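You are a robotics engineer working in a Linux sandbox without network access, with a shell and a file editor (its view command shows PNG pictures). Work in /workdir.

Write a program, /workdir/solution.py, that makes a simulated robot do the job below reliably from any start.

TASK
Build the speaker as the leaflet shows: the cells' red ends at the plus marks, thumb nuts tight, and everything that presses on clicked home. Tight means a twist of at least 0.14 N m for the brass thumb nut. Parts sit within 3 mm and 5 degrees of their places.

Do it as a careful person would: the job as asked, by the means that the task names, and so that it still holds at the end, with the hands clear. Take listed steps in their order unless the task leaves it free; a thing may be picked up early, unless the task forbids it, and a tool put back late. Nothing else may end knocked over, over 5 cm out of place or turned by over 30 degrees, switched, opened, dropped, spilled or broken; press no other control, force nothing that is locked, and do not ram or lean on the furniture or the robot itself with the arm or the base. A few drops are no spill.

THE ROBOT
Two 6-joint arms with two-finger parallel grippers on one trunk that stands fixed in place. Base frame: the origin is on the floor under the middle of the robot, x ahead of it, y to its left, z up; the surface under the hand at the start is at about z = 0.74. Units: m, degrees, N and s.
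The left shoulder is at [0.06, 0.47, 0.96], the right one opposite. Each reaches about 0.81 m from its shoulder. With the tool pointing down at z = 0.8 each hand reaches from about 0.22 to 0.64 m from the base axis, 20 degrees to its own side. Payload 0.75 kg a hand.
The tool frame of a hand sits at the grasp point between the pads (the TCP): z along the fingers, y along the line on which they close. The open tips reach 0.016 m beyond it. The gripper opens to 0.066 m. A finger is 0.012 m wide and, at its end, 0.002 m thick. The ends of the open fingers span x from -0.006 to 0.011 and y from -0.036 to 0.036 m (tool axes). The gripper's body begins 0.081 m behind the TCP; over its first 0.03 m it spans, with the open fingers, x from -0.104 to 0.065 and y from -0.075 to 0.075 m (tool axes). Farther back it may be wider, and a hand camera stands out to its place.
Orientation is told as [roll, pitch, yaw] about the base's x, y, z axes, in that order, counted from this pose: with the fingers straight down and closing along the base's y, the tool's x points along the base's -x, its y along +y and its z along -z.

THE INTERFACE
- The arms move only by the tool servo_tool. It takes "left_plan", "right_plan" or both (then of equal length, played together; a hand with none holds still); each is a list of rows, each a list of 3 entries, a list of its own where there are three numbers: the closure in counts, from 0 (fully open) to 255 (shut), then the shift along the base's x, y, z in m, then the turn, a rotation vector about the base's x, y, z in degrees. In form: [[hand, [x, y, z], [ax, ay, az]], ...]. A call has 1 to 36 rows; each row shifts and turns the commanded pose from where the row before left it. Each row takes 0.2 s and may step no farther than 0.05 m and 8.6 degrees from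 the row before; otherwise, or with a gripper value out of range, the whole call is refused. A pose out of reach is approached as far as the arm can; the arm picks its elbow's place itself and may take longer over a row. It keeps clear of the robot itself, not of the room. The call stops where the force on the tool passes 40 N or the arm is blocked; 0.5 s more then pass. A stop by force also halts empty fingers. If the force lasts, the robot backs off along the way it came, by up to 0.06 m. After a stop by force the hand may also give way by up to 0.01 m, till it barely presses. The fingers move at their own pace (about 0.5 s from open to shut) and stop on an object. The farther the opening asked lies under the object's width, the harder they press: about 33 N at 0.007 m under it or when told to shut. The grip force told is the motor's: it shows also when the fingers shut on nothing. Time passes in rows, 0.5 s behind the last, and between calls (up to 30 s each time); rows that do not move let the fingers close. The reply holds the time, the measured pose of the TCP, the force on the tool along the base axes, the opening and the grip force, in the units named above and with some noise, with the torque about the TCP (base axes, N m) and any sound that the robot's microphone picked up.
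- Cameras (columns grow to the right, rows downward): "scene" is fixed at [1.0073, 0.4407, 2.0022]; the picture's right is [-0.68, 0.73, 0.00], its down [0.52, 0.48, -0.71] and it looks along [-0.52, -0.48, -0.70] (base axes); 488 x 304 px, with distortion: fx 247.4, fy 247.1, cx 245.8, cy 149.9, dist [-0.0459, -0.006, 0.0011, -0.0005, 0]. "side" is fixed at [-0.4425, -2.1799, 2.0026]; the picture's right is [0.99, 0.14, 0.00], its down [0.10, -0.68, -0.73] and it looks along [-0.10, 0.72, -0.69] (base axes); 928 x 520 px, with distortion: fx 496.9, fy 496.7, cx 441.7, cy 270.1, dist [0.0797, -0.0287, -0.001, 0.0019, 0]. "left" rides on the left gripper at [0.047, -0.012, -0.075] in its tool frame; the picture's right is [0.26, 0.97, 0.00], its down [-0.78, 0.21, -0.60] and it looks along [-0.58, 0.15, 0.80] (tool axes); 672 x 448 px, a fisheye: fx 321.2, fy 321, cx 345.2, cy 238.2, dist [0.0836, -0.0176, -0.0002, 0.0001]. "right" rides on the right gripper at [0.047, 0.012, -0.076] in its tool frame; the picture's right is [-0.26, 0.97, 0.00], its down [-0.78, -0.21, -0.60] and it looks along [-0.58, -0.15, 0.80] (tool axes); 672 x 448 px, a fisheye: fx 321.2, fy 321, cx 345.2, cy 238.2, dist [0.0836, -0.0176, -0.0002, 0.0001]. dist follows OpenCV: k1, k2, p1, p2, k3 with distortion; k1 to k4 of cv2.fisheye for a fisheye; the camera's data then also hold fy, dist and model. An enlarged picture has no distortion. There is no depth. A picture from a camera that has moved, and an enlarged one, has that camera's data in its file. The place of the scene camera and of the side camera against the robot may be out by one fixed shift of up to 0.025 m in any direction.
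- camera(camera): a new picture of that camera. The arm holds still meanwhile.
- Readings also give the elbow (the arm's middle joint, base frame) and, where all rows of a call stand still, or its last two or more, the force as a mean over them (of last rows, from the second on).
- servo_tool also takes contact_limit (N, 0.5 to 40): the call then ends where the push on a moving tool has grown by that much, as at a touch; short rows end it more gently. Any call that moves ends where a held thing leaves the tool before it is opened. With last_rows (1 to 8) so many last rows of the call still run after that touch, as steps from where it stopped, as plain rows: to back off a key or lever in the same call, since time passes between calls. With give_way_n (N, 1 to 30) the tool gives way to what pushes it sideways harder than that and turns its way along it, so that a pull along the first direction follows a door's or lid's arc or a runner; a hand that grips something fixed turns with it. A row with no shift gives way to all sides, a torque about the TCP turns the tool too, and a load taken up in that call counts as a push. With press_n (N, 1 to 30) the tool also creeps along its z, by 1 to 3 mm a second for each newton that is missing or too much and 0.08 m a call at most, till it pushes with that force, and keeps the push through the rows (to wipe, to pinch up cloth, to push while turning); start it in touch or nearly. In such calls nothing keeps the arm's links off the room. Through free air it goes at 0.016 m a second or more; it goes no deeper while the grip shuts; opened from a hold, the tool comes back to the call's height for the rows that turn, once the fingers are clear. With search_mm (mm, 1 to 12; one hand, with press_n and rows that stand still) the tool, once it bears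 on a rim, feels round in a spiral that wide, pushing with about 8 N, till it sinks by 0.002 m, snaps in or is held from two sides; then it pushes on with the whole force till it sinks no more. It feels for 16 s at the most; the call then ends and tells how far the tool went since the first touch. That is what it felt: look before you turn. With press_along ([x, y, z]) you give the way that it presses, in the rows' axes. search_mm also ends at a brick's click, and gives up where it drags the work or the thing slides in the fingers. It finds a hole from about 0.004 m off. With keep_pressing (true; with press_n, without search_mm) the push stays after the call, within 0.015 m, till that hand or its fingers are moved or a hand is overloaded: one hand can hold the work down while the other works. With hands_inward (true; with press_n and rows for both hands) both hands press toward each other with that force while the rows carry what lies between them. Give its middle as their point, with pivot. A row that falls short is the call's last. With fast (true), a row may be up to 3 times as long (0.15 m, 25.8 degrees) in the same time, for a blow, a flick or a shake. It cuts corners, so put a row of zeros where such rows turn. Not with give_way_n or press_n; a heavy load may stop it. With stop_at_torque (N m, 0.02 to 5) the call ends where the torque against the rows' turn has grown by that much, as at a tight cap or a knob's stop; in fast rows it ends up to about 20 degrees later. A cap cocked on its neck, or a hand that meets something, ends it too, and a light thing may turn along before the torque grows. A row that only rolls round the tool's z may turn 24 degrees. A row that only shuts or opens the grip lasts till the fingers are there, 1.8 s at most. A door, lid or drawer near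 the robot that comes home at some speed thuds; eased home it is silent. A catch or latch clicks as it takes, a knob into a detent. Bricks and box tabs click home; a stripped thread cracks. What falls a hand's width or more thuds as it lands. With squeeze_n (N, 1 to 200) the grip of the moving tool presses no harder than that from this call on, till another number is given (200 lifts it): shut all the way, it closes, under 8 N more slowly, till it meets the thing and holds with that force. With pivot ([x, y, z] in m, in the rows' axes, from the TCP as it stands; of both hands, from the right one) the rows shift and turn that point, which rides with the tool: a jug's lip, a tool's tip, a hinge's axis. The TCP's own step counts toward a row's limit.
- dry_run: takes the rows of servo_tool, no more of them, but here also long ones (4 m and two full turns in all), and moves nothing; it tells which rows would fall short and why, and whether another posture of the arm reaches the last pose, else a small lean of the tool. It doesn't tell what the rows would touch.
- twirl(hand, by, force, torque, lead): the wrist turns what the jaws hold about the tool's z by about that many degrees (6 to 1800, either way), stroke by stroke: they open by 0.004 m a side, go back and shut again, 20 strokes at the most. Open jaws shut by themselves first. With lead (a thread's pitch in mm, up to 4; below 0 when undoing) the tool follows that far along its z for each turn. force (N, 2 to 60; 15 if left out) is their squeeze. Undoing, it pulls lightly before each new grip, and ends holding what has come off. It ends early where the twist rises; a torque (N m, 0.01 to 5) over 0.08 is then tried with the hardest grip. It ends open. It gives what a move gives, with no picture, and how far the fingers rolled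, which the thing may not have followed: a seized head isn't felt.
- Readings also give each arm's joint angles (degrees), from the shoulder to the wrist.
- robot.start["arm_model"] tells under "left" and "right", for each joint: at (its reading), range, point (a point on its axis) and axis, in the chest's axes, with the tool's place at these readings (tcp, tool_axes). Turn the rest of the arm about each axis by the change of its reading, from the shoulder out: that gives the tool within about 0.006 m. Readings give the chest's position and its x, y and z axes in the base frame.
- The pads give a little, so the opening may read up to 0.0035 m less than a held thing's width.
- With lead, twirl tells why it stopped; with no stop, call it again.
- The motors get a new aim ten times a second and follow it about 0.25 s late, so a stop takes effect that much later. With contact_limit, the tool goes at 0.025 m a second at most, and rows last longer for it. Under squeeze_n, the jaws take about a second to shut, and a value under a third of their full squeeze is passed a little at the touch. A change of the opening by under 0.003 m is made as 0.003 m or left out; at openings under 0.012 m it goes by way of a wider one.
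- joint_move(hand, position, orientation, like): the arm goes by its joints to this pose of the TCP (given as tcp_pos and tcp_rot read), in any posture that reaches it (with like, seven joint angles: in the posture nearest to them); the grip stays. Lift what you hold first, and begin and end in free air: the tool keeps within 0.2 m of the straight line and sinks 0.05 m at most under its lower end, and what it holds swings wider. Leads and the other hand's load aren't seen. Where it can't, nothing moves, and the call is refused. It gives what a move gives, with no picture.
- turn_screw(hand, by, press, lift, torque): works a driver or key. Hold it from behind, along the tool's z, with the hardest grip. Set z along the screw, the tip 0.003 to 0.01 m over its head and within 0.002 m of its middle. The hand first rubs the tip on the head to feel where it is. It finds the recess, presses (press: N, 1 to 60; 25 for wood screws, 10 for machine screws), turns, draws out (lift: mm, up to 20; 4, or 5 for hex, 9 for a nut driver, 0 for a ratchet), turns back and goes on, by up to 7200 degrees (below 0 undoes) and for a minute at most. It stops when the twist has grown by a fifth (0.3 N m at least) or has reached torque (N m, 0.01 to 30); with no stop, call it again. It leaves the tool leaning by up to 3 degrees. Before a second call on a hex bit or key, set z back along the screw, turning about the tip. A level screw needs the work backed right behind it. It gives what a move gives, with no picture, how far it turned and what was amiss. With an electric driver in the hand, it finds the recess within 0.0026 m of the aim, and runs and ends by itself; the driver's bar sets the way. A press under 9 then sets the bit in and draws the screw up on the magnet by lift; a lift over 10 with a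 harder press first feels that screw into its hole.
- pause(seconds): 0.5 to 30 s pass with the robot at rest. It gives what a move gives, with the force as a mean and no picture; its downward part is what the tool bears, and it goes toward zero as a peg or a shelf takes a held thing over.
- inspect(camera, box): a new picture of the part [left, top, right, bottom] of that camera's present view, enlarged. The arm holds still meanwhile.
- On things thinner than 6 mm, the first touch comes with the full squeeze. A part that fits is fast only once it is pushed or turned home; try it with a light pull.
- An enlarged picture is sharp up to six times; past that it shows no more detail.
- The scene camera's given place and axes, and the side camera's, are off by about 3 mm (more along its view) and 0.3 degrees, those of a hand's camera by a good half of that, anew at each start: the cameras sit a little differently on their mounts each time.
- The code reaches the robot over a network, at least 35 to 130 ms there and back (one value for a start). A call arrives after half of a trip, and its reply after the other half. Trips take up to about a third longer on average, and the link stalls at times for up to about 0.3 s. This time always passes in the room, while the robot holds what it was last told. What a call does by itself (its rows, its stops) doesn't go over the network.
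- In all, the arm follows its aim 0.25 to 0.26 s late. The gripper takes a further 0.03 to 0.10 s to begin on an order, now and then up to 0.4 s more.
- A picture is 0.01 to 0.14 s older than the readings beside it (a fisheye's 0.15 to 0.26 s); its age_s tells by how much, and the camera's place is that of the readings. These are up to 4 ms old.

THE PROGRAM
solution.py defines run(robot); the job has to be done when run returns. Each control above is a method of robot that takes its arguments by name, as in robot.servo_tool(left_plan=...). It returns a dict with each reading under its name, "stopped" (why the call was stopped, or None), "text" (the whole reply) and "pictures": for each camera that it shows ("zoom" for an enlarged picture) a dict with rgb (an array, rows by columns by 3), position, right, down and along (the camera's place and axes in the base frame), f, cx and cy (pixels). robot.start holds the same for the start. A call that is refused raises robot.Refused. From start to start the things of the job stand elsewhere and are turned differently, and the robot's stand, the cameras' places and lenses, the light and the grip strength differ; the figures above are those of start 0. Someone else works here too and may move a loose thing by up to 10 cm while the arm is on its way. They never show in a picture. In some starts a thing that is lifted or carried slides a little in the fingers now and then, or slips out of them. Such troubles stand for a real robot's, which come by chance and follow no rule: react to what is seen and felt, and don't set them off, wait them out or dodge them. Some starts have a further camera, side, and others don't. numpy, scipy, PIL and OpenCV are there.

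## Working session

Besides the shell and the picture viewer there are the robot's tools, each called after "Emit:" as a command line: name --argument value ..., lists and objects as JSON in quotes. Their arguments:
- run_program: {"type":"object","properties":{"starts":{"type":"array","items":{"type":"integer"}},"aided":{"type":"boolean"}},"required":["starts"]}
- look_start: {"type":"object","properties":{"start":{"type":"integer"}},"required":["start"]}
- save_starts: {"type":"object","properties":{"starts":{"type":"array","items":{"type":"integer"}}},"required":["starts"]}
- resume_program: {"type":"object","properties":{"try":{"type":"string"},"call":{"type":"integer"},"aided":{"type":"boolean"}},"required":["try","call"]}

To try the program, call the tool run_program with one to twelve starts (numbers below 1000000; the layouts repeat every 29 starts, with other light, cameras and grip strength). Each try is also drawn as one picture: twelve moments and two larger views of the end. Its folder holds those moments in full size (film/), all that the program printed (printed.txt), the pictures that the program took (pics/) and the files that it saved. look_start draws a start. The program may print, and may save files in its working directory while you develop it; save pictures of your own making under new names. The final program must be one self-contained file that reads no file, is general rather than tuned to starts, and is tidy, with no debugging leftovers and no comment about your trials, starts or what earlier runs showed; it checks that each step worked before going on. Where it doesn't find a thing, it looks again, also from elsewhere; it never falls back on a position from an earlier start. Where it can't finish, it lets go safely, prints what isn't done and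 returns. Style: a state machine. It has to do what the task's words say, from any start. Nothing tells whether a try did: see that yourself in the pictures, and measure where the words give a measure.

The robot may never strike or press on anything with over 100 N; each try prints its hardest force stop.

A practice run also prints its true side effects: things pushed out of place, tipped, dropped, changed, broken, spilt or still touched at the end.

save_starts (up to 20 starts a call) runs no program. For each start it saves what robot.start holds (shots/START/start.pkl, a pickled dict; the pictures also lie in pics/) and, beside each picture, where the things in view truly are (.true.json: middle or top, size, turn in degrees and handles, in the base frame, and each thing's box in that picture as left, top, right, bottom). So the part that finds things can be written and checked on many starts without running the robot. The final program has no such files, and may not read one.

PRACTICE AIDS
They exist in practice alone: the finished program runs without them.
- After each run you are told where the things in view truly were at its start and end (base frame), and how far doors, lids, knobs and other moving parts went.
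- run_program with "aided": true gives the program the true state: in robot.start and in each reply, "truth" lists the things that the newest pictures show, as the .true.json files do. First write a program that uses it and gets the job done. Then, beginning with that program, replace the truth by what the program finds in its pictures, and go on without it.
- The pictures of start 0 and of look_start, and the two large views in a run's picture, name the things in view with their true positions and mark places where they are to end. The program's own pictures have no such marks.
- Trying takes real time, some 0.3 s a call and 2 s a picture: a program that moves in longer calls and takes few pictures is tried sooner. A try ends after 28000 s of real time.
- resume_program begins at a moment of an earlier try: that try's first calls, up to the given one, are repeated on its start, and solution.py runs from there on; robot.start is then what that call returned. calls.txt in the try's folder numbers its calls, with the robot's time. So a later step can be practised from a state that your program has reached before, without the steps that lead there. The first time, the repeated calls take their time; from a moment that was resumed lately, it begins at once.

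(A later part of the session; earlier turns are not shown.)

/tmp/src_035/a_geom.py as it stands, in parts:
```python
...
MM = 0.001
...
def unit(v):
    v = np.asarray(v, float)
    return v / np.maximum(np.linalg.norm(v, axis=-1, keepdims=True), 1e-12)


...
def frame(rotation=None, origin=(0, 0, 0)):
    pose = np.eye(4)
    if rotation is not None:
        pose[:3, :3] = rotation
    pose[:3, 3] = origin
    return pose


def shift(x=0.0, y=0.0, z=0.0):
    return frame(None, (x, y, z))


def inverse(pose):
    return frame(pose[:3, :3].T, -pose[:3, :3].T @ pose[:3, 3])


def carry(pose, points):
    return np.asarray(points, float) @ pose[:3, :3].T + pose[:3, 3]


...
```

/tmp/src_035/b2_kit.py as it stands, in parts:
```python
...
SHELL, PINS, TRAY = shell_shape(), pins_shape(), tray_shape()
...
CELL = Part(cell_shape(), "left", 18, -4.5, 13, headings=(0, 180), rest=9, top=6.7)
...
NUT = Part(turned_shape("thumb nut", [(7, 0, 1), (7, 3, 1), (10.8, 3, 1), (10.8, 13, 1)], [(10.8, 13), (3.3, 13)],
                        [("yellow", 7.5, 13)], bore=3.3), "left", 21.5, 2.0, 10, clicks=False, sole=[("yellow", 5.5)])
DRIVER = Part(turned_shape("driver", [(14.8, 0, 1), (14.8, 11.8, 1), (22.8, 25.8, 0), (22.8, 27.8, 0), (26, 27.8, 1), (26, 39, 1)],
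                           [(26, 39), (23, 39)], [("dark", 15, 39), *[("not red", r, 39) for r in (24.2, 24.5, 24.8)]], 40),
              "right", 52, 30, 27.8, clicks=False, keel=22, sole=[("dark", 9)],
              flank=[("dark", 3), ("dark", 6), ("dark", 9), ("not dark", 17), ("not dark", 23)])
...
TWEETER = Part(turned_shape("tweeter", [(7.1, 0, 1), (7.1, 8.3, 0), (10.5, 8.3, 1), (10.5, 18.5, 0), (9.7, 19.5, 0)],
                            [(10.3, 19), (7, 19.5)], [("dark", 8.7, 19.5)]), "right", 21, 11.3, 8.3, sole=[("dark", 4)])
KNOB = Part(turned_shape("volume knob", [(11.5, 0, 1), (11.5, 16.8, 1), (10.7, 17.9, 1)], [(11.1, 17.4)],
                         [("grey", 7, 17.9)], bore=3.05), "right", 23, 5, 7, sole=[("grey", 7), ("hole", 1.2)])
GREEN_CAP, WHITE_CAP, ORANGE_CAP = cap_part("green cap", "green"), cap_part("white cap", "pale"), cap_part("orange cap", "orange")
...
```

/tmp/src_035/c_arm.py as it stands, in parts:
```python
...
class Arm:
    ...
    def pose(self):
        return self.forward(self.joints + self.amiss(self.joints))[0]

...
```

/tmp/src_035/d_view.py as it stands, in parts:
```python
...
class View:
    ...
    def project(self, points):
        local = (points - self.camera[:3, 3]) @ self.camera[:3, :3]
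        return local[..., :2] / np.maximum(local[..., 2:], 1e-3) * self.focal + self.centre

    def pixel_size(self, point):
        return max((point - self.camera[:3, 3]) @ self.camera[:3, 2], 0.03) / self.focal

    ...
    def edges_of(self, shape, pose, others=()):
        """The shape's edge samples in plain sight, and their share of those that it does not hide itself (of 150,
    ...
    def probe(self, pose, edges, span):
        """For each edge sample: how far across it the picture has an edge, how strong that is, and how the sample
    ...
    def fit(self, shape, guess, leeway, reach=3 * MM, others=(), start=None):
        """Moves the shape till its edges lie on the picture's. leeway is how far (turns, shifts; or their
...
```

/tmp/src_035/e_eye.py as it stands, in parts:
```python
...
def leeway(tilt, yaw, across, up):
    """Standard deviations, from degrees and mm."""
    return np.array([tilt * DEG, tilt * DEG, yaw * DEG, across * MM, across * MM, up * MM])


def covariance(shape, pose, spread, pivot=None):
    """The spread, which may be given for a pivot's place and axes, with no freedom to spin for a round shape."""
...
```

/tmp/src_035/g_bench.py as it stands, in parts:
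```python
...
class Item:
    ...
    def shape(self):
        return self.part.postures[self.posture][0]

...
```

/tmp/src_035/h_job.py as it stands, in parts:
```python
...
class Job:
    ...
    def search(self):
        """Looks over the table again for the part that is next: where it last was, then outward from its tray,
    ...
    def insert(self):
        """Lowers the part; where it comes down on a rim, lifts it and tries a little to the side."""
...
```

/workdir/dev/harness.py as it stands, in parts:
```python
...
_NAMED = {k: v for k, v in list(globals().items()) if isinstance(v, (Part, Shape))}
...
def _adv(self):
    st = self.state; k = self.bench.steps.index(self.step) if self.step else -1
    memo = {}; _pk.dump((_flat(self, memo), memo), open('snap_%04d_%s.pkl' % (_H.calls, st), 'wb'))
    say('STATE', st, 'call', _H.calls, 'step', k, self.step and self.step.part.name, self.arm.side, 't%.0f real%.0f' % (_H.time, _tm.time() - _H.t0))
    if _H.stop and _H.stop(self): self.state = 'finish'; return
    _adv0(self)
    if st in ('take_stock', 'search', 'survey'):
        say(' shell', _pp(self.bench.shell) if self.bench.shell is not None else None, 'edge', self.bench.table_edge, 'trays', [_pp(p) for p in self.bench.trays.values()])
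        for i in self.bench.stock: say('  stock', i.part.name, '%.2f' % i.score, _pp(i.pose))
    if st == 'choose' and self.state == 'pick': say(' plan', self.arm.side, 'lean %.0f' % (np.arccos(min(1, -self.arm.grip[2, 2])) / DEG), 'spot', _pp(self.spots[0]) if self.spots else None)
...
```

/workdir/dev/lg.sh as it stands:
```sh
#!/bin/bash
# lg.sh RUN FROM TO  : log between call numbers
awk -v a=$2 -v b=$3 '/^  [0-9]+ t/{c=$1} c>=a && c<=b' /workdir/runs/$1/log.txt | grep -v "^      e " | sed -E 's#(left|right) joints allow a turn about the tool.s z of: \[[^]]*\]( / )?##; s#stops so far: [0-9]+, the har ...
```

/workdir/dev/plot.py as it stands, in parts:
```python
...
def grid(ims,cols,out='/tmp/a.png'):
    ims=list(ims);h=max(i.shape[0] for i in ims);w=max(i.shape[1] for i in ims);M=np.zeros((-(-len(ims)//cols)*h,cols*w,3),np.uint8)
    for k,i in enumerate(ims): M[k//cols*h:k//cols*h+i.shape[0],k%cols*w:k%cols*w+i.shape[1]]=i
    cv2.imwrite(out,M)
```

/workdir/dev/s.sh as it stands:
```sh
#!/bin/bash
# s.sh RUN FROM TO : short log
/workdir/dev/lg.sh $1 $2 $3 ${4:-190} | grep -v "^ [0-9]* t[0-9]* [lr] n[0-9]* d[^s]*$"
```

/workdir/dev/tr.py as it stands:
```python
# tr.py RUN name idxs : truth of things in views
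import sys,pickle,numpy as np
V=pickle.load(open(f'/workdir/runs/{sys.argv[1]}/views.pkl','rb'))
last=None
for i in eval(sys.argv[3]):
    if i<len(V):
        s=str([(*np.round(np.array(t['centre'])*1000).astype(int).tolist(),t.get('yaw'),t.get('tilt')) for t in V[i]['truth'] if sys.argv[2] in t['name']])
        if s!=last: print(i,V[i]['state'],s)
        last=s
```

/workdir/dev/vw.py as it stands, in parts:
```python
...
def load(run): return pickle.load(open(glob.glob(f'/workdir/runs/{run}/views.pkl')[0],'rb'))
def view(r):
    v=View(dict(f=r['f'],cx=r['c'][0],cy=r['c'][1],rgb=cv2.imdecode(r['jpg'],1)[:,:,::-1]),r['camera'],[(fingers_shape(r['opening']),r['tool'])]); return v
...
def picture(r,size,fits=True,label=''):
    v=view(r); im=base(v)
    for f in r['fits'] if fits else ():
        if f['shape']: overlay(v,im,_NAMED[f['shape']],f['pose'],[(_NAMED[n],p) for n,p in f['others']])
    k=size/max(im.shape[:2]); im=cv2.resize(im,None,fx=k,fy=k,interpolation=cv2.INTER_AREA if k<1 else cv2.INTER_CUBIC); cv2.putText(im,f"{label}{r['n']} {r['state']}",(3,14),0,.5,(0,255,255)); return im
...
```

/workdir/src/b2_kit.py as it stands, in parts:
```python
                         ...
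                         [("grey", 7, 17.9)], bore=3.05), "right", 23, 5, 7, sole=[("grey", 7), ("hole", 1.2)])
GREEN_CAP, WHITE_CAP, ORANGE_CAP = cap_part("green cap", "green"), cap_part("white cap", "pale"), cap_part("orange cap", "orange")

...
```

```bash
cd /workdir && cat src/e_eye.py; grep -h -A3 "^STATE place.* step 3 " runs/03[2-5]_*/log.txt | grep -c view; for r in runs/03[2-5]_*; do awk -v r=$(basename $r) '/^STATE/{s=($2=="place" && $6==3)} s && /pin shell/{printf "%s %s %s | ", r, $3, $0 ~ /d\[/ ? substr($0, index($0,"d[")+20) : ""}' $r/log.txt; done | sed 's/  */ /g' | fold -w 200
```

```text
# ---------------------------------------------------------------- looking

def leeway(tilt, yaw, across, up):
    """Standard deviations, from degrees and mm."""
    return np.array([tilt * DEG, tilt * DEG, yaw * DEG, across * MM, across * MM, up * MM])


def covariance(shape, pose, spread, pivot=None):
    """The spread, which may be given for a pivot's place and axes, with no freedom to spin for a round shape."""
    to_world = np.eye(6)
    if pivot is not None:
        to_world = np.kron(np.eye(2), pivot[:3, :3])
        to_world[3:, :3] = skew(pivot[:3, 3] - pose[:3, 3]) @ pivot[:3, :3]
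    matrix = to_world @ np.diag(np.square(spread)) @ to_world.T
    if shape.round_about is not None:
        axis = np.r_[pose[:3, shape.round_about], 0, 0, 0]
        matrix = np.linalg.inv(np.linalg.inv(matrix) + 1e8 * np.outer(axis, axis))
    return matrix


def around(point, half_x, half_y, half_z=0.0):
    return box_corners((-half_x, -half_y, -half_z), (half_x, half_y, half_z)) + point


def pinpoint(view, shape, guess, spread, others=(), pivot=None, good=0.85):
    """Fits a shape near a guess; where the fit is poor, it tries other depths and the likely places round about."""
    prior = covariance(shape, guess, spread, pivot)

    def better(start, reach):
        return max(best, view.fit(shape, guess, prior, reach, others, start), key=lambda seen: seen.score)

    best = view.fit(shape, guess, prior, min(spread[3], 4 * MM), others)
    if best.score < good - 0.1:
        extent = 2.5 * spread[3]
        pitch = max(extent / 12, 0.6 * MM)
        count = 0 if shape.round_about == 2 else min(int(2.5 * spread[2] * shape.size[0] / (3 * pitch)), 6)
        turns = np.linspace(-2.5, 2.5, 2 * count + 1) * spread[2] * min(count, 1)
        for start in view.seek(shape, guess, (extent, extent), turns, pitch, 4, others):
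            best = better(start, 2.5 * pitch)
    if 0.3 < best.score < good:
        ray = unit(view.camera[:3, 3] - (guess if pivot is None else pivot)[:3, 3])
        for start in [shift(*way * depth * spread[5]) @ best.pose for way in (ray, UP) for depth in (1.2, -1.2)]:
            best = better(start, 2 * MM)
        best = better(best.pose, 3 * MM)
    return best


def discover(view, shape, centre, extent, turns, count=4):
    """The best fits of a level shape anywhere in a region, seen by a camera whose own pose is known only roughly."""
    found = []
    for guess in view.seek(shape, frame(None, centre), extent, turns, 4 * MM, count):
        prior = covariance(shape, guess, leeway(3.5, 6, 12, 14))
        best = view.fit(shape, guess, prior, 9 * MM)
        for step in np.array([(4, 0, 0), (-4, 0, 0), (0, 4, 0), (0, -4, 0), (0, 0, 12), (0, 0, -12)]) if len(found) < 2 else ():
            if best.score < 0.8:
                ray = unit(view.camera[:3, 3] - guess[:3, 3])
                start = nudge(guess, np.r_[step[:2] * DEG, 0, ray * step[2] * MM])
                best = max(best, view.fit(shape, guess, prior, 7 * MM, start=start), key=lambda seen: seen.score)
        found.append(best)
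    return sorted(found, key=lambda seen: -seen.score)


class Eye:
    """An arm's camera. It learns its own mount and the arm's joint errors from what it sees."""

    def __init__(self, arm):
        self.arm = arm
        picture = arm.robot.start["pictures"][arm.side]
        self.lens = np.array([[picture["f"], 0, picture["cx"]], [0, picture["fy"], picture["cy"]], [0, 0, 1]])
        self.distortion = np.array(picture["dist"], float)
        self.size = np.array(picture["rgb"].shape[1::-1])
        self.given_mount = inverse(arm.forward(arm.joints)[0]) @ camera_pose(picture)
        self.mount = self.given_mount.copy()
        self.mount_turn = np.zeros(3)
        self.landmarks = []

    def look(self, points):
        """An enlarged picture that takes in these points."""
        arm = self.arm
        local = carry(inverse(arm.pose @ self.mount), points)
        rays = local[:, :2] / np.maximum(local[:, 2:], 0.01)
        rays = np.clip(rays, (-1.25, -1.05), (1.25, 0.7))
        middle, half = (rays.max(0) + rays.min(0)) / 2, np.maximum(np.ptp(rays, axis=0) / 2, 0.16)
        sides = middle + half * np.array([(-1, 0), (1, 0), (0, -1), (0, 1)])
        pixels = cv2.fisheye.distortPoints(sides[None], self.lens, self.distortion)[0]
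        low = np.clip(pixels.min(0), 0, self.size - 60)
        high = np.clip(pixels.max(0), low + 50, self.size)
        picture = arm.robot.inspect(camera=arm.side, box=[int(v) for v in (*low, *high)])["pictures"]["zoom"]
        arm.joints = arm.solve(camera_pose(picture) @ inverse(self.given_mount), arm.joints)
        held = [(arm.load.shape, arm.pose @ inverse(arm.grip))] if arm.load else []
        return View(picture, arm.pose @ self.mount, [(fingers_shape(arm.opening), arm.pose), *held])

    def lookout(self, target, distance, swing=0.0, lean=0.0):
        """A pose from which the camera has the target at about this distance, clear of the fingers."""
        arm, target = self.arm, np.asarray(target, float)
        poses = []
        for extra in np.array([0, 5, -5, 10, -10, 15, 20, -20, 25, 30, 35, 40]) * DEG:
            for share in (1.0, 0.5, 0.0):
                pose = tool_pose((0, 0, 0), arm.bearing(target) + share * swing, lean + extra)
                sight = pose[:3, :3] @ turn((0, -6 * DEG, 0)) @ UP
                pose[:3, 3] = target - distance * sight - pose[:3, :3] @ self.mount[:3, 3]
                pose[2, 3] = max(pose[2, 3], TRAVEL_Z - 0.025)
                poses.append(pose)
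        strain = arm.strain(np.array(poses))
        return arm.within_reach(poses[int(np.argmin(np.maximum(strain, 0.5)))])

    def learn_mount(self):
        """Finds the camera's true place on the hand from the open fingers, if need be against other backgrounds."""
        arm, shape = self.arm, fingers_shape(self.arm.opening)
        shape.blocks = []
        shifts = [shift(x * MM, y * MM, z * MM) for x in range(-4, 5, 2) for y in (-3, -1, 1, 3) for z in range(-6, 7, 3)]
        for least in (0.9, 0.9, 0.7):
            arm.send([], 2)
            view = self.look(carry(arm.pose, shape.corners))
            view.covers, tool = [], arm.pose
            seen = max((view.fit(shape, tool, leeway(0.02, 0.02, 2.5, 2.5), 2.5 * MM, start=tool @ start) for start in shifts),
                       key=lambda seen: seen.agreement)
            if seen.agreement > least:
                self.mount[:3, 3] -= (inverse(tool) @ seen.pose)[:3, 3]
                return
            arm.travel(shift(-0.03, np.sign(arm.shoulder[1]) * 0.03) @ tool)

    def note(self, name, seen, level, round_shape=False):
        """Keeps the sighting of a level thing that stands still at a known height, to calibrate by."""
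        noise = np.hypot(seen.spread, leeway(0.2, 0.15, 0.6, 0.6))
        noise[2] = np.inf if round_shape else noise[2]
        self.landmarks.append((name, self.arm.joints, inverse(self.arm.pose @ self.mount) @ seen.pose, level, noise))

    def calibrate(self):
        """Fits the joint errors and the mount's turn to all landmarks; gives where these now are."""
        arm = self.arm
        names = list(dict.fromkeys(mark[0] for mark in self.landmarks))
        unturned = frame(turn(-self.mount_turn) @ self.mount[:3, :3], self.mount[:3, 3])
        expected = np.r_[np.full(6, 2.0), np.full(3, 3.0), np.full(3, 0.25)] * DEG

        def sightings(values):
            mount = nudge(unturned, np.r_[values[9:], 0, 0, 0])
            return [arm.forward(joints + arm.amiss(joints, values[:9]))[0] @ mount @ local for _, joints, local, _, _ in self.landmarks]

        def places(poses):
            found = {}
            for name in names:
                own = [(pose, mark[3]) for pose, mark in zip(poses, self.landmarks) if mark[0] == name]
                yaw = np.angle(sum(np.exp(1j * yaw_of(pose)) for pose, _ in own))
                found[name] = frame(about_z(yaw), (*np.mean([pose[:2, 3] for pose, _ in own], axis=0), own[0][1]))
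            return found

        def residuals(values):
            values = np.r_[arm.errors[0], values[1:]]
            poses = sightings(values)
            found = places(poses)
            misfits = np.concatenate([gap(pose, found[mark[0]]) / mark[4] for pose, mark in zip(poses, self.landmarks)])
            return np.r_[misfits / (1 + (misfits / 3) ** 2) ** 0.25, values / expected]

        values = least_squares(residuals, np.r_[arm.errors, self.mount_turn], x_scale=DEG, max_nfev=8).x
        values[0] = arm.errors[0]
        arm.errors, self.mount_turn = values[:9], values[9:]
        self.mount = nudge(unturned, np.r_[self.mount_turn, 0, 0, 0])
        return places(sightings(values))
39
032_start29 s0.90 1.33 -0.25 -0.84] | 032_start32 s0.85 -0.3 -0.21 -0.53] | 032_start32 s0.82 -0.84 0.09 2.24] | 032_start37 s0.94 -0.72 0.92 -0.91] | 032_start40 s0.84 -0.16 0.42 -0.86] | 032_start44
 s0.87 0.31 -0.01 -0.44] | 032_start47 s0.86 -0.25 -0.91 -0.22] | 032_start49 s0.85 -0.18 0.16 -0.19] | 032_start50 s0.89 0.52 1.18 -1.74] | 032_start52 s0.90 0.41 0.46 -0.18] | 034_start16 s0.86 -0.1
 -0.64 0.59] | 034_start34 s0.69 -1.95 3.63 1.05] | 034_start34 s0.60 -4.22 -0.18 0.39] | 034_start34 s0.58 -5.47 -0.27 0.52] | 034_start37 s0.89 -0.55 0.78 -1.24] | 034_start42 s0.84 0.39 2.96 0.36] 
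| 034_start42 s0.89 -2.43 5.67 -0.95] | 034_start46 s0.90 -0.48 -0.7 -0.37] | 034_start52 s0.89 0.02 0.36 -0.42] | 034_start59 s0.89 0.53 1.22 -0.73] | 034_start6 s0.91 0.18 -0.18 -0.11] | 034_start68
 s0.87 -0.03 0.02 -0.31] | 035_start10 s0.85 0.94 -0.35 0.06] | 035_start34 s0.71 -0.44 -8.4 0.23] | 035_start34 s0.58 -7.06 5.88 1.72] | 035_start34 s0.68 -6.63 -9.13 -3.13] | 035_start34 s0.61 -5.66
 6.56 4.43] | 035_start34 s0.83 4.77 -3.03 -4.71] | 035_start37 s0.90 -0.59 0.86 -0.91] | 035_start42 s0.86 0.24 0.31 0.04] | 035_start44 s0.86 0.24 -0.48 -0.37] | 035_start46 s0.89 -0.31 -0.23 -0.06]
 | 035_start59 s0.90 0.05 0.4 -0.68] | 035_start59 s0.71 5 8.88 0.29] | 035_start59 s0.85 0.94 0.06 -0.81] | 035_start62 s0.82 0.9 0.28 -0.54] | 035_start68 s0.90 -0.24 0.35 -0.61] | 035_start77 s0.84
 0.09 -0.57 0.71] | 035_start77 s0.84 -0.8 -2.58 2.37] | 
```

```bash
cd /workdir && cat > /tmp/u1.py <<'E'
import sys,re,time; sys.path.insert(0,'/workdir/dev')
from vw import *
print=_print0
ims=[]
for run in ('035_start34','034_start34','035_start59'):
    V=load(run)
    for r in V:
        if r['state']!='place': continue
        f=[f for f in r['fits'] if f['shape']=='SHELL' and any(n=='PANEL.shape' for n,_ in f['others'])]
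        if not f: continue
        f=f[0]; v=view(r); others=[(_NAMED[n],p) for n,p in f['others']]
        g=f['guess']; near=carry(g,(-0.1104,0,0.046))
        prior=covariance(SHELL,g,leeway(0.6,1.2,4,3),frame(None,near))
        out=[]
        for dx in (-8,-4,0,4,8):
            for dy in (-4,0,4):
                s=v.fit(SHELL,g,prior,3*MM,others,g@shift(dx*MM,dy*MM)); out.append((round(s.score,2),tuple(np.round((inverse(g)@s.pose)[:3,3]/MM,1))))
        print(run,r['n'],'%.2f'%f['score'],np.round((inverse(g)@f['pose'])[:3,3]/MM,1),[(a,np.array(b).tolist()) for a,b in sorted(out)[::-1][:3]])
        if run=='035_start34' and len(ims)<3: ims.append(picture(r,520))
grid(ims,3)
E
timeout 200 python3 /tmp/u1.py
```

```text
035_start34 61 0.71 [ 8.4 -0.6  0.2] [(np.float32(0.6), [-3.8, 0.0, 1.2]), (np.float32(0.54), [6.9, -0.1, -1.8]), (np.float32(0.5), [-2.5, -2.3, 1.1])]
035_start34 63 0.58 [-6.1 -6.9  1.7] [(np.float32(0.63), [-4.4, -1.5, 2.4]), (np.float32(0.55), [4.5, 3.8, -0.7]), (np.float32(0.48), [7.7, 4.0, -0.0])]
035_start34 65 0.68 [ 8.9 -6.9 -3.1] [(np.float64(0.52), [-6.1, -1.2, 1.9]), (np.float32(0.48), [7.9, -4.0, -0.9]), (np.float32(0.48), [-4.6, -2.9, 2.3])]
035_start34 67 0.61 [-6.7 -5.5  4.4] [(np.float32(0.64), [-5.3, -1.9, 0.9]), (np.float32(0.56), [4.7, 3.4, -0.5]), (np.float32(0.55), [-5.7, 5.1, 2.3])]
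035_start34 72 0.83 [ 3.2  4.6 -4.7] [(np.float32(0.54), [6.9, 4.1, -0.4]), (np.float32(0.44), [5.8, -0.3, -2.1]), (np.float32(0.42), [2.7, 5.2, -1.6])]
034_start34 57 0.69 [-3.7 -1.9  1.1] [(np.float32(0.62), [3.1, 3.4, -1.6]), (np.float32(0.61), [8.7, 0.8, 1.2]), (np.float32(0.61), [-3.6, 0.3, 0.4])]
034_start34 59 0.60 [ 0.1 -4.2  0.4] [(0.0, [8.0, 4.0, 0.0]), (0.0, [8.0, 0.0, 0.0]), (0.0, [8.0, -4.0, 0.0])]
034_start34 61 0.58 [ 0.1 -5.5  0.5] [(0.0, [8.0, 4.0, 0.0]), (0.0, [8.0, 0.0, 0.0]), (0.0, [8.0, -4.0, 0.0])]
035_start59 72 0.90 [-0.4  0.  -0.7] [(np.float32(0.88), [-0.4, -0.0, -0.7]), (np.float32(0.6), [5.4, -3.9, -0.8]), (np.float32(0.59), [3.9, -0.4, -2.6])]
035_start59 76 0.71 [-9.   3.   0.2] [(np.float32(0.88), [-6.1, 0.5, 3.4]), (np.float32(0.58), [-0.6, 6.6, -0.3]), (np.float32(0.56), [-2.4, -0.2, 0.9])]
035_start59 78 0.85 [-0.1  0.9 -0.8] [(np.float32(0.85), [-0.1, 0.9, -0.8]), (np.float32(0.85), [-0.1, 0.9, -0.8]), (np.float32(0.62), [2.7, 1.1, -2.7])]
```

View /tmp/a.png

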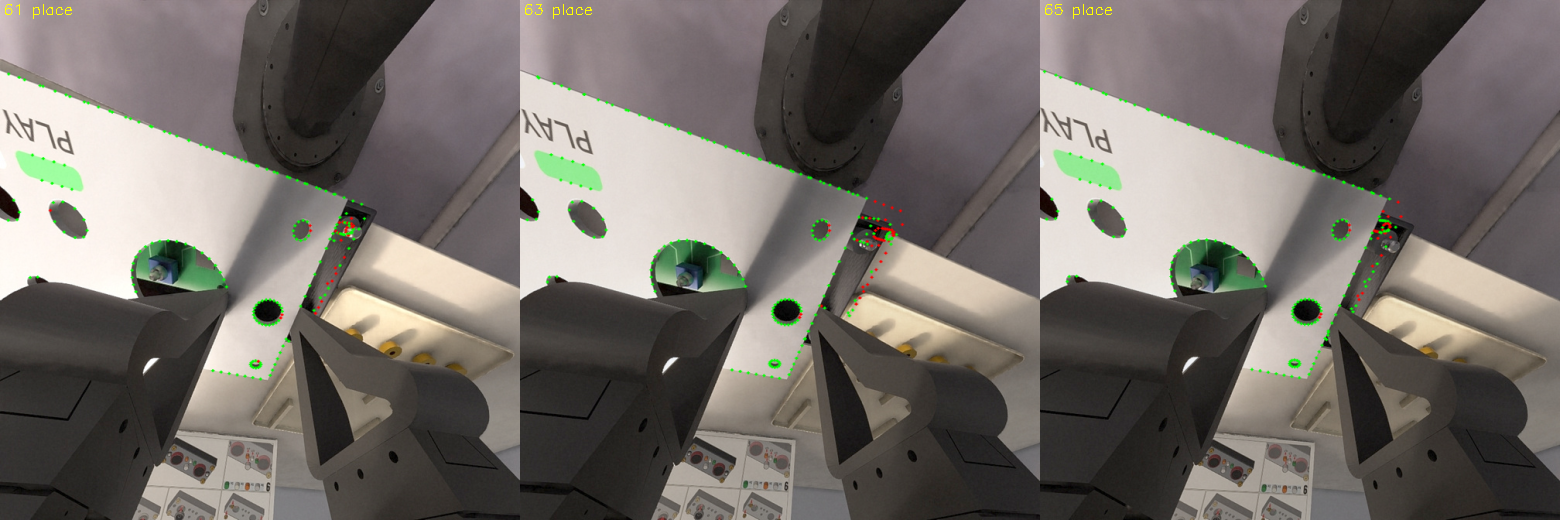

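```bash
cd /workdir && python3 - <<'E'
import glob,re,collections,numpy as np
D=collections.defaultdict(list)
for f in sorted(glob.glob('runs/03[2-5]_*/log.txt')):
    L=open(f).read().split('\n'); last=None
    for i,l in enumerate(L):
        m=re.search(r' o([\d.]+) g(\d+)',l)
        if m: last=float(m.group(1))
        if l.startswith(('STATE place','STATE set_down')) and prev.startswith('STATE pick'):
            D[' '.join(l.split()[6:8])[:9]].append((last,f.split('/')[1][1:].replace('_start',':'),l.split()[3]))
        if l.startswith('STATE'): prev=l
for k,v in D.items():
    a=np.array([x[0] for x in v]); print(k,len(a),np.percentile(a,[2,10,50,90,98]).round(1),sorted(v)[:2],sorted(v)[-3:])
E
dev/lg.sh 035_start46 843 852 150 | grep -v pin; dev/s.sh 035_start44 862 960 150 | grep -E "STATE|pin|spot|left -?[0-9]|off seat|!!" | head -40; python3 dev/tr.py 035_start44 knob "range(140,200)"
```

```text
cell left 76 [17.  17.  17.1 17.2 17.2] [(16.8, '34:37', '158'), (17.0, '32:32', '114')] [(17.2, '35:62', '150'), (17.3, '34:6', '146'), (17.3, '34:6', '187')]
amplifier 36 [12.8 14.7 14.8 14.9 14.9] [(8.4, '34:42', '276'), (14.7, '32:46', '180')] [(14.9, '35:10', '214'), (14.9, '35:59', '272'), (15.0, '34:16', '209')]
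front pan 37 [37.6 37.6 37.7 37.8 37.8] [(37.6, '32:29', '314'), (37.6, '32:37', '216')] [(37.8, '35:46', '240'), (37.8, '35:59', '306'), (37.8, '35:59', '339')]
thumb nut 177 [19.4 19.5 20.4 20.8 20.8] [(19.2, '34:37', '578'), (19.3, '34:59', '346')] [(20.9, '32:50', '664'), (20.9, '34:6', '305'), (20.9, '34:6', '468')]
driver ri 55 [50.4 50.4 50.7 50.8 50.8] [(50.4, '34:37', '644'), (50.4, '34:52', '632')] [(50.8, '35:42', '532'), (50.8, '35:59', '712'), (50.8, '35:68', '516')]
grille ri 49 [57.  57.3 58.2 58.4 58.5] [(56.9, '32:49', '831'), (57.0, '32:32', '928')] [(58.5, '34:46', '629'), (58.5, '35:46', '710'), (58.5, '35:62', '685')]
tweeter r 52 [19.1 19.2 19.3 19.5 19.7] [(19.1, '34:59', '857'), (19.1, '34:68', '678')] [(19.6, '34:37', '974'), (19.7, '34:16', '775'), (22.8, '35:46', '849')]
volume kn 28 [21.2 21.3 21.4 21.9 21.9] [(21.2, '34:37', '1095'), (21.2, '34:37', '1114')] [(21.9, '34:52', '856'), (21.9, '35:44', '882'), (22.0, '34:6', '754')]
green cap 25 [13.3 13.3 13.6 13.9 13.9] [(13.3, '34:16', '919'), (13.3, '34:68', '874')] [(13.9, '35:34', '1057'), (13.9, '35:42', '793'), (13.9, '35:59', '991')]
white cap 20 [13.  13.3 13.8 13.9 14. ] [(12.8, '35:59', '1031'), (13.2, '34:59', '1013')] [(13.9, '32:50', '1116'), (13.9, '35:10', '910'), (14.0, '34:6', '831')]
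orange ca 20 [13.4 13.4 13.6 13.8 13.9] [(13.4, '32:49', '1040'), (13.4, '34:59', '1045')] [(13.8, '32:52', '1115'), (13.8, '34:52', '970'), (13.9, '35:59', '1070')]
cell righ 4 [17.  17.  17.  17.2 17.2] [(17.0, '34:59', '165'), (17.0, '34:59', '189')] [(17.0, '34:59', '189'), (17.1, '35:77', '273'), (17.2, '32:34', '145')]
tweeter l 5 [19.2 19.2 19.3 19.4 19.4] [(19.2, '34:37', '919'), (19.2, '35:37', '816')] [(19.3, '34:68', '707'), (19.3, '35:68', '758'), (19.4, '32:47', '929')]
driver le 1 [50.7 50.7 50.7 50.7 50.7] [(50.7, '34:52', '590')] [(50.7, '34:52', '590')]
 844 t1134 r n2 d[-1.6 -0.8 -8.] -> p[435.5 -236.1 772.4] F[-0.5 0.2 2.7] T[-0.19 0.17 0.05] o33.3 g0 
 845 t1134 r n2 d[-1.4 -0.7 -6.6] -> p[434.3 -238. 766.4] F[0.4 -0.1 3.4] T[-0.06 0.22 -0.01] o33.3 g0 
 846 t1135 r n2 d[1.7 3.2 -5.2] -> p[433.9 -237.1 759.2] F[-8.6 -5.2 3.8] T[-0.08 0.07 0.05] o33.3 g0 
 847 t1136 r n2 d[0.1 -1.3 -3.5] -> p[433.7 -237.2 756.4] F[-7.6 -4.5 4.1] T[-0.16 0.12 0.04] o33.3 g0 
 848 t1142 r n3 d[0. 0. 0.] -> p[434.4 -236.9 756.3] F[-2. -1.3 5.7] T[-0.04 0.05 -0.01] o22.8 g33 
 849 t1144 r n6 d[3.5 1.4 55.8] -> p[433.4 -238.3 795.4] F[1.2 0.9 -7.7] T[0.16 -0.24 -0.09] o22.8 g33 
STATE set_down call 849 step 13 tweeter right t1144 real1938
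 850 t1150 r n27 d[-61.2 169.4 62.6] -> p[378.2 -67.3 872.2] F[-7.6 -5.3 2.8] T[-0.09 0.07 0.18] o19.5 g33 
 851 t1152 r n4 d[-1.8 -5. -18.4] -> p[374.9 -71. 847.7] F[8. 4.2 -2.9] T[0.11 0.2 0.09] o19.5 g33 
 view 142 right call 852 (379.1 -71.5 854.4 | -38.3 37.5 135.9)
STATE place call 864 step 14 volume knob right t1437 real2348
!! place: the right arm was stopped: TEST DROP
STATE recover call 866 step 14 volume knob right t1441 real2353
STATE search call 868 step 14 volume knob right t1443 real2355
 spot volume knob s0.85 (356.5 -175.3 744.1 | 0.0 -0.1 0.0) 
STATE choose call 870 step 14 volume knob right t1445 real2358
 plan right lean 0 spot None
STATE pick call 870 step 14 volume knob right t1445 real2358
 pin volume knob s0.55 a0.55 sh1.00 t1.00 (358.1 -174.6 744.3 | -0.4 -0.3 80.0) d[0.19 -0.43 -0. 1.64 0.78 0.14]
 spot lying volume knob s0.62 (365.8 -173.1 755.7 | -57.3 1.4 -1.4) 
 spot lying volume knob s0.60 (346.7 -175.6 755.8 | 57.1 -3.9 176.2) 
 spot lying volume knob s0.59 (346.4 -179.8 757.2 | 57.1 -4.0 175.8) 
 pin volume knob s0.60 a0.60 sh1.00 t1.00 (357.1 -174.9 746.0 | -1.3 0.3 80.0) d[-0.55 -0.92 -0.01 -1.03 -0.34 1.71]
STATE place call 882 step 14 volume knob right t1462 real2378
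 pin volume knob s0.47 a0.47 sh0.79 t1.00 (311.3 -0.9 824.7 | 2.1 4.2 58.6) d[-4.1 2.33 -0.03 -0.19 0.38 -1.79]
 pin front panel s1.00 a1.00 sh0.64 t1.00 (290.6 -11.1 785.5 | -0.2 -0.0 -91.3) d[-0.11 -0.2 -0.05 1.65 0.58 0.2]
 pin shaft s0.29 a0.29 sh0.85 t1.00 (306.6 -11.1 789.5 | -0.2 -0.1 -91.3) d[0.01 0.01 0. 0.05 0.41 0.01]
 pin volume knob s0.50 a0.50 sh0.79 t1.00 (306.1 -12.9 801.8 | 0.4 0.5 58.7) d[-0.16 0.11 -0. 0.12 0.08 -0.34]
 pin front panel s0.94 a0.94 sh0.64 t1.00 (290.1 -11.6 785.7 | -0.2 0.1 -91.4) d[-0.13 0. -0.08 -0.42 -0.47 0.24]
STATE insert call 887 step 14 volume knob right t1468 real2389
 left 5.8 miss [0.3 -0.29 0.38 0.64 1.12 5.81]
 left 5.3 miss [0.25 -0.16 -0. 1.96 1.38 5.34]
 left 5.3 miss [0.03 -0.03 -0.03 -1.36 -0.37 5.27]
 left 5.2 miss [0.22 -0.14 -0.03 0.9 2.18 5.25]
 left 5.1 miss [0.12 0.02 -0.2 0.62 -1.64 5.15]
 left 4.7 miss [0.05 -0.03 0.19 -1.9 1.44 4.67]
 left 4.7 miss [-0.31 0.19 -0.05 0.48 -2.03 4.74]
!! insert: the volume knob does not go in
STATE recover call 943 step 14 volume knob right t1529 real2527
 pin front panel s0.99 a0.99 sh0.95 t1.00 (291.2 -11.0 785.3 | -0.1 0.0 -91.2) d[0.07 0.05 0.19 1.01 0.61 -0.41]
STATE place call 946 step 14 volume knob right t1533 real2535
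 pin volume knob s0.52 a0.52 sh0.79 t1.00 (311.6 -1.0 825.9 | -0.6 -0.9 59.5) d[0.8 -0.42 0. 0.55 0.79 0.11]
 pin front panel s0.95 a0.95 sh0.67 t1.00 (290.5 -11.4 785.6 | -0.3 0.0 -91.3) d[-0.04 -0.26 -0.12 -0.74 -0.45 -0.26]
 pin shaft s0.70 a0.70 sh0.87 t1.00 (306.3 -12.4 789.7 | -0.3 0.0 -91.3) d[0.01 -0. 0. -0.16 -0.6 -0.03]
 pin volume knob s0.54 a0.54 sh0.81 t1.00 (306.2 -13.2 804.7 | -0.2 -0.1 58.7) d[0.37 -0. 0. 0.12 0.19 0.01]
 pin front panel s0.94 a0.94 sh0.65 t1.00 (290.7 -11.2 785.6 | -0.2 0.0 -91.3) d[0.02 0.01 0.01 0.14 0.2 -0.03]
STATE insert call 950 step 14 volume knob right t1537 real2542
 left 4.5 miss [0.4 -0.24 0.04 0.49 1.62 4.54]
140 pick [(399, -285, 753, 89.0, 0)]
157 search [(364, -170, 755, -143.0, 94)]
160 place [(313, 3, 837, 174.0, 92)]
161 place [(308, -10, 814, -158.0, 97)]
162 recover [(311, 6, 959, 145.0, 89)]
163 place [(312, 1, 839, 178.0, 94)]
164 place [(307, -11, 818, 168.0, 93)]
165 check [(299, -25, 799, -131.0, 180)]
173 place [(315, 4, 836, -132.0, 180)]
174 place [(309, -8, 812, -132.0, 180)]
```

```bash
cd /workdir && dev/s.sh 035_start34 1057 1100 150 | grep -E "STATE|view|pin green|spot|!!" | head -40; grep -h -B1 -A0 "STATE" runs/035_start{34,62,10}/log.txt >/dev/null; grep -h -E " o[0-9]\.[0-9] g3" runs/035_*/log.txt | grep -oE " o[0-9]\.[0-9] " | sort | uniq -c; cat > /tmp/u2.py <<'E'
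import sys; sys.path.insert(0,'/workdir/dev')
from vw import *
ims=[]
for run,idx in (('035_start44',[158,159]),('035_start34',[151,152,153,154]),('035_start3',[37,46])):
    V=load(run); ims+=[picture(V[i],400,True,run[-2:]+':') for i in idx if i<len(V)]
grid(ims,4)
E
timeout 100 python3 /tmp/u2.py
```

```text
STATE place call 1057 step 15 green cap right t1409 real2588
!! place: the right arm was stopped: TEST DROP
STATE recover call 1059 step 15 green cap right t1413 real2592
STATE search call 1061 step 15 green cap right t1416 real2595
 view 149 right call 1063 (357.6 -270.7 973.6 | -0.2 -0.3 96.5)
 spot green cap s0.61 (355.4 -338.8 744.1 | 0.0 -0.0 0.0) 
 spot green cap s0.71 (346.4 -328.8 789.2 | 0.1 0.2 -0.0) 
 spot green cap s0.62 (290.4 -114.5 790.8 | 0.2 0.3 -0.0) 
 spot lying green cap s0.62 (355.5 -345.8 749.4 | -4.9 57.1 -85.1) 
 spot lying green cap s0.58 (354.2 -332.0 749.5 | 6.0 -57.0 96.0) 
 spot lying green cap s0.62 (361.3 -340.2 749.2 | -57.3 1.0 -1.0) 
 spot lying green cap s0.61 (348.8 -340.1 749.3 | 57.3 0.1 -179.9) 
 spot lying green cap s0.81 (355.7 -332.0 749.8 | -17.8 -54.4 71.9) 
 spot lying green cap s0.68 (356.9 -332.2 749.4 | -23.4 -52.3 65.9) 
 spot lying green cap s0.56 (362.9 -334.3 749.3 | -56.0 -12.3 12.4) 
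 spot lying green cap s0.57 (350.4 -323.3 795.4 | -34.6 -45.7 52.8) 
 spot lying green cap s0.63 (356.7 -328.8 796.3 | -57.3 -0.4 0.4) 
STATE choose call 1063 step 15 green cap right t1418 real2599
 plan right lean 64 spot (361.5 -164.9 788.7 | -0.1 0.0 -88.8)
STATE pick call 1063 step 15 green cap right t1418 real2616
 view 150 right call 1067 (349.2 -352.4 803.3 | -1.2 25.6 -63.8)
 pin green cap s0.72 a0.72 sh0.78 t0.70 (355.5 -332.8 750.0 | -13.5 -55.7 -113.7) d[-0.37 0.2 4.53 -0.22 -0.89 0.14]
 spot green cap s0.63 (353.7 -339.5 740.5 | 0.2 -1.0 -0.0) 
 spot lying green cap s0.85 (356.6 -332.9 749.0 | 1.3 -57.2 91.4) 
 spot lying green cap s0.70 (353.3 -347.1 749.4 | 8.5 56.7 -98.5) 
 spot lying green cap s0.93 (364.5 -339.6 748.6 | -57.2 -1.4 1.3) 
 spot lying green cap s0.96 (349.8 -339.5 745.5 | 57.2 1.9 -178.4) 
 spot lying green cap s0.73 (349.2 -337.4 750.7 | 51.9 -24.3 154.9) 
 spot lying green cap s0.84 (357.4 -347.0 748.6 | -1.4 57.3 -88.3) 
STATE choose call 1067 step 15 green cap right t1443 real2635
 plan right lean 64 spot (361.5 -164.9 788.7 | -0.1 0.0 -88.8)
STATE pick call 1067 step 15 green cap right t1443 real2653
 view 151 right call 1071 (373.2 -338.5 799.3 | -28.2 -1.3 3.1)
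 pin green cap s0.98 a0.98 sh1.00 t0.70 (349.2 -339.6 746.6 | 57.2 1.3 1.0) d[0.01 -1.3 -0.62 -0.62 -0.1 1.14]
 spot upturned green cap s0.57 (356.1 -335.0 753.1 | -0.8 -0.2 31.1) 
 view 152 right call 1073 (363.0 -339.6 772.8 | -26.9 -1.2 3.6)
 pin green cap s0.95 a0.95 sh1.00 t0.70 (349.5 -339.6 748.4 | 57.3 1.4 1.0) d[0.04 -1.62 0.07 0.28 -0.07 1.77]
 spot upturned green cap s0.55 (350.5 -334.2 757.3 | 0.1 -0.1 -64.8) 
STATE set_down call 1079 step 15 green cap right t1480 real2684
 view 153 right call 1082 (367.8 -169.4 846.7 | -26.3 44.4 120.4)
      2  o2.4 
      6  o2.5 
     11  o2.6 
      6  o2.7 
      1  o3.3 
      1  o5.7 
```

View /tmp/a.png

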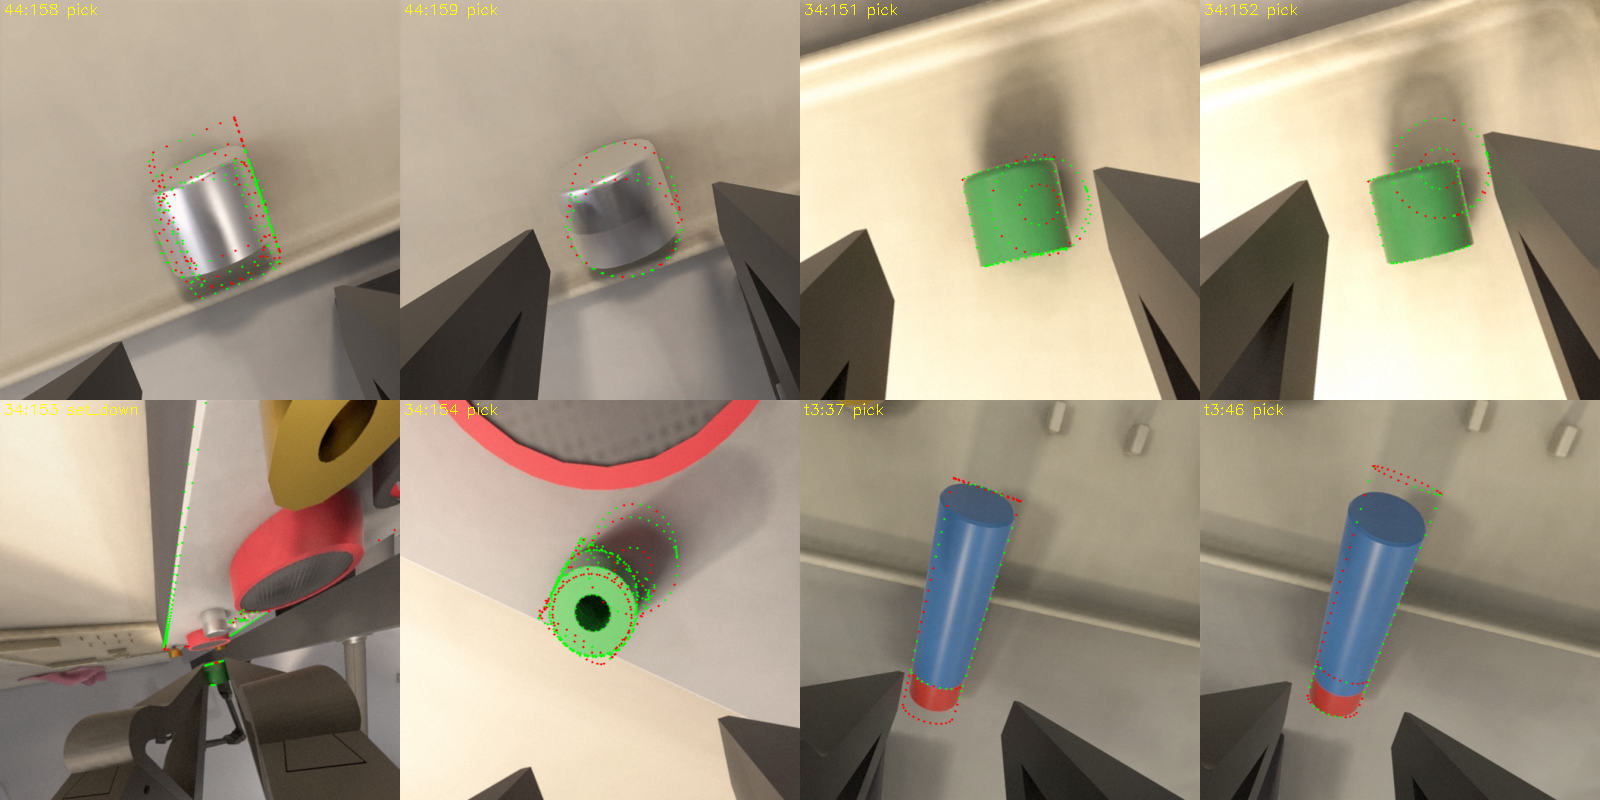

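```bash
cd /workdir && cat > /tmp/u3.py <<'E'
import sys,re,time,pickle; sys.path.insert(0,'/workdir/dev')
from vw import *
print=_print0
def measure(v,shape,pose,others):
    edges,shown=v.edges_of(shape,pose,others)
    if len(edges)<8: return None
    fin=max(2.0,0.45*MM/v.pixel_size(carry(pose,shape.middle)))
    off,st,_=v.probe(pose,edges,1.5*fin)
    pts=carry(pose,edges[:,:3]); px=v.project(pts); al=unit(v.project(pts+1e-4*edges[:,3:]@pose[:3,:3].T)-px); ac=al[:,::-1]*(1,-1)
    px=px+off[:,None]*ac; steps=np.array([-6,-4,-3,-1,1,3,4,6.]); prof=0
    for a in (-3,-1,1,3):
        g=(px[:,None]+steps[:,None]*ac[:,None]+a*al[:,None]).astype(np.float32); prof=prof+cv2.remap(v.image,g[...,0],g[...,1],cv2.INTER_LINEAR,borderMode=cv2.BORDER_REPLICATE)/4
    d=lambda i,j: np.linalg.norm(prof[:,i]-prof[:,j],axis=1)
    return dict(ok=st*(np.abs(off)<0.7*fin),g1=d(3,4),g3=d(2,5),g4=d(1,6),g6=d(0,7),faint=v.faintest,f=v.focal)
out=[]
for run in sys.argv[2:]:
    for r in load(run):
        fs=[f for f in r['fits'] if f['shape'] and f['shape'].split('.')[0] in ('KNOB','WHITE_CAP','GREEN_CAP','NUT','TWEETER','ORANGE_CAP','CELL','DRIVER')]
        if not fs or r['state'] not in ('pick','search','take_stock'): continue
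        v=view(r)
        for f in fs:
            sh=_NAMED[f['shape']]; m=measure(v,sh,f['pose'],[(_NAMED[n],p) for n,p in f['others']])
            if m: out.append(dict(run=run,n=r['n'],state=r['state'],shape=f['shape'],score=f['score'],pose=f['pose'],mid=carry(f['pose'],sh.middle),pin=f['guess'] is not None,truth=r['truth'],**m))
pickle.dump(out,open(sys.argv[1],'wb')); print(len(out))
E
timeout 250 python3 /tmp/u3.py /tmp/c1.pkl 035_start{3,10,34,37,42,44} & timeout 250 python3 /tmp/u3.py /tmp/c2.pkl 035_start{46,52,59,62,68,77}; wait
```

```text
615
696
```

```bash
cd /workdir && cat > /tmp/u4.py <<'E'
import pickle,numpy as np,collections
np.set_printoptions(precision=2,suppress=True,linewidth=200)
R=pickle.load(open('/tmp/c1.pkl','rb'))+pickle.load(open('/tmp/c2.pkl','rb'))
names=dict(KNOB='knob',GREEN_CAP='green',NUT='nut',TWEETER='tweeter',CELL='cell',DRIVER='driver')
def label(r):
    k=r['shape'].split('.')[0]; post={'shape':0,'side_shape':1,'sole_shape':2}[r['shape'].split('.')[1]]
    if k in ('WHITE_CAP','ORANGE_CAP'):
        if r['run'].endswith('62') and r['n']>135: return False
        return True if r['pin'] and post==0 else None
    T=[t for t in r['truth'] if names[k] in t['name']]
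    near=[t for t in T if np.linalg.norm(np.array(t['centre'])[:2]-r['mid'][:2])<0.018]
    if not near: return False if (k!='GREEN_CAP' and (T or k=='KNOB')) else None
    tp=int(near[0].get('tilt',0)>45)+int(near[0].get('tilt',0)>135)
    if tp!=post: return False
    return True if r['pin'] or (r['state']=='take_stock' and r['score']>0.75) else None
for name,fn in (('old',lambda r:1),('g4 .25-.4',lambda r:np.clip((r['g1']/(r['g4']+1e-6)-.27)/.12,0,1)),('g6 .2-.3',lambda r:np.clip((r['g1']/(r['g6']+1e-6)-.19)/.1,0,1)),('g6 .22-.36',lambda r:np.clip((r['g1']/(r['g6']+1e-6)-.22)/.14,0,1)),
   ('prom',lambda r:np.clip((r['g1']-r['g6']/6)/(1.0*r['faint']),0,1))):
    print(name)
    for k in ('KNOB','WHITE_CAP','GREEN_CAP','NUT','TWEETER','CELL'):
        s=''
        for lab in (True,False):
            a=np.array([r['score']*np.mean(r['ok']*fn(r))/max(np.mean(r['ok']),1e-6) for r in R if r['shape'].split('.')[0]==k and label(r)==lab and r['score']>0.45])
            if len(a): s+=' %s n%d %s'%(lab,len(a),np.percentile(a,[0,5,25,50] if lab else [50,75,95,100]))
        print('   ',k,s)
E
python3 /tmp/u4.py
```

```text
old
    KNOB  True n24 [0.76 0.76 0.84 0.87] False n144 [0.6  0.65 0.74 0.85]
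    WHITE_CAP  True n13 [0.61 0.66 0.79 0.86] False n43 [0.67 0.74 0.83 0.85]
    GREEN_CAP  True n23 [0.72 0.76 0.86 0.91] False n21 [0.64 0.67 0.71 0.75]
    NUT  True n191 [0.5  0.79 0.96 0.99] False n104 [0.69 0.87 1.   1.  ]
    TWEETER  True n82 [0.67 0.79 0.88 0.94] False n75 [0.62 0.67 0.75 0.84]
    CELL  True n73 [0.46 0.59 0.81 0.84] False n53 [0.76 0.84 0.88 0.93]
g4 .25-.4
    KNOB  True n24 [0.71 0.72 0.79 0.83] False n144 [0.5  0.57 0.65 0.85]
    WHITE_CAP  True n13 [0.45 0.48 0.72 0.78] False n43 [0.23 0.63 0.67 0.7 ]
    GREEN_CAP  True n23 [0.25 0.68 0.74 0.81] False n21 [0.56 0.59 0.65 0.65]
    NUT  True n191 [0.27 0.76 0.93 0.97] False n104 [0.63 0.86 0.98 0.99]
    TWEETER  True n82 [0.65 0.71 0.86 0.91] False n75 [0.49 0.58 0.66 0.76]
    CELL  True n73 [0.29 0.58 0.75 0.79] False n53 [0.73 0.82 0.86 0.9 ]
g6 .2-.3
    KNOB  True n24 [0.73 0.76 0.79 0.81] False n144 [0.51 0.57 0.65 0.85]
    WHITE_CAP  True n13 [0.44 0.48 0.76 0.79] False n43 [0.3  0.63 0.68 0.7 ]
    GREEN_CAP  True n23 [0.25 0.69 0.75 0.83] False n21 [0.56 0.6  0.65 0.66]
    NUT  True n191 [0.26 0.78 0.93 0.97] False n104 [0.62 0.86 0.99 1.  ]
    TWEETER  True n82 [0.64 0.69 0.85 0.9 ] False n75 [0.47 0.54 0.64 0.71]
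    CELL  True n73 [0.35 0.57 0.76 0.8 ] False n53 [0.74 0.81 0.87 0.93]
g6 .22-.36
    KNOB  True n24 [0.69 0.74 0.76 0.78] False n144 [0.46 0.54 0.62 0.84]
    WHITE_CAP  True n13 [0.37 0.4  0.71 0.74] False n43 [0.1  0.63 0.67 0.69]
    GREEN_CAP  True n23 [0.15 0.61 0.67 0.75] False n21 [0.49 0.53 0.62 0.63]
    NUT  True n191 [0.16 0.73 0.92 0.95] False n104 [0.6  0.83 0.96 0.98]
    TWEETER  True n82 [0.62 0.66 0.83 0.89] False n75 [0.43 0.51 0.6  0.7 ]
    CELL  True n73 [0.25 0.52 0.73 0.77] False n53 [0.71 0.79 0.84 0.89]
prom
    KNOB  True n24 [0.75 0.76 0.81 0.82] False n144 [0.55 0.59 0.69 0.85]
    WHITE_CAP  True n13 [0.49 0.5  0.77 0.85] False n43 [0.6  0.69 0.79 0.81]
    GREEN_CAP  True n23 [0.47 0.76 0.85 0.88] False n21 [0.59 0.63 0.68 0.68]
    NUT  True n191 [0.38 0.79 0.94 0.97] False n104 [0.63 0.87 1.   1.  ]
    TWEETER  True n82 [0.65 0.72 0.85 0.91] False n75 [0.5  0.57 0.66 0.72]
    CELL  True n73 [0.45 0.58 0.78 0.82] False n53 [0.75 0.82 0.88 0.93]
```

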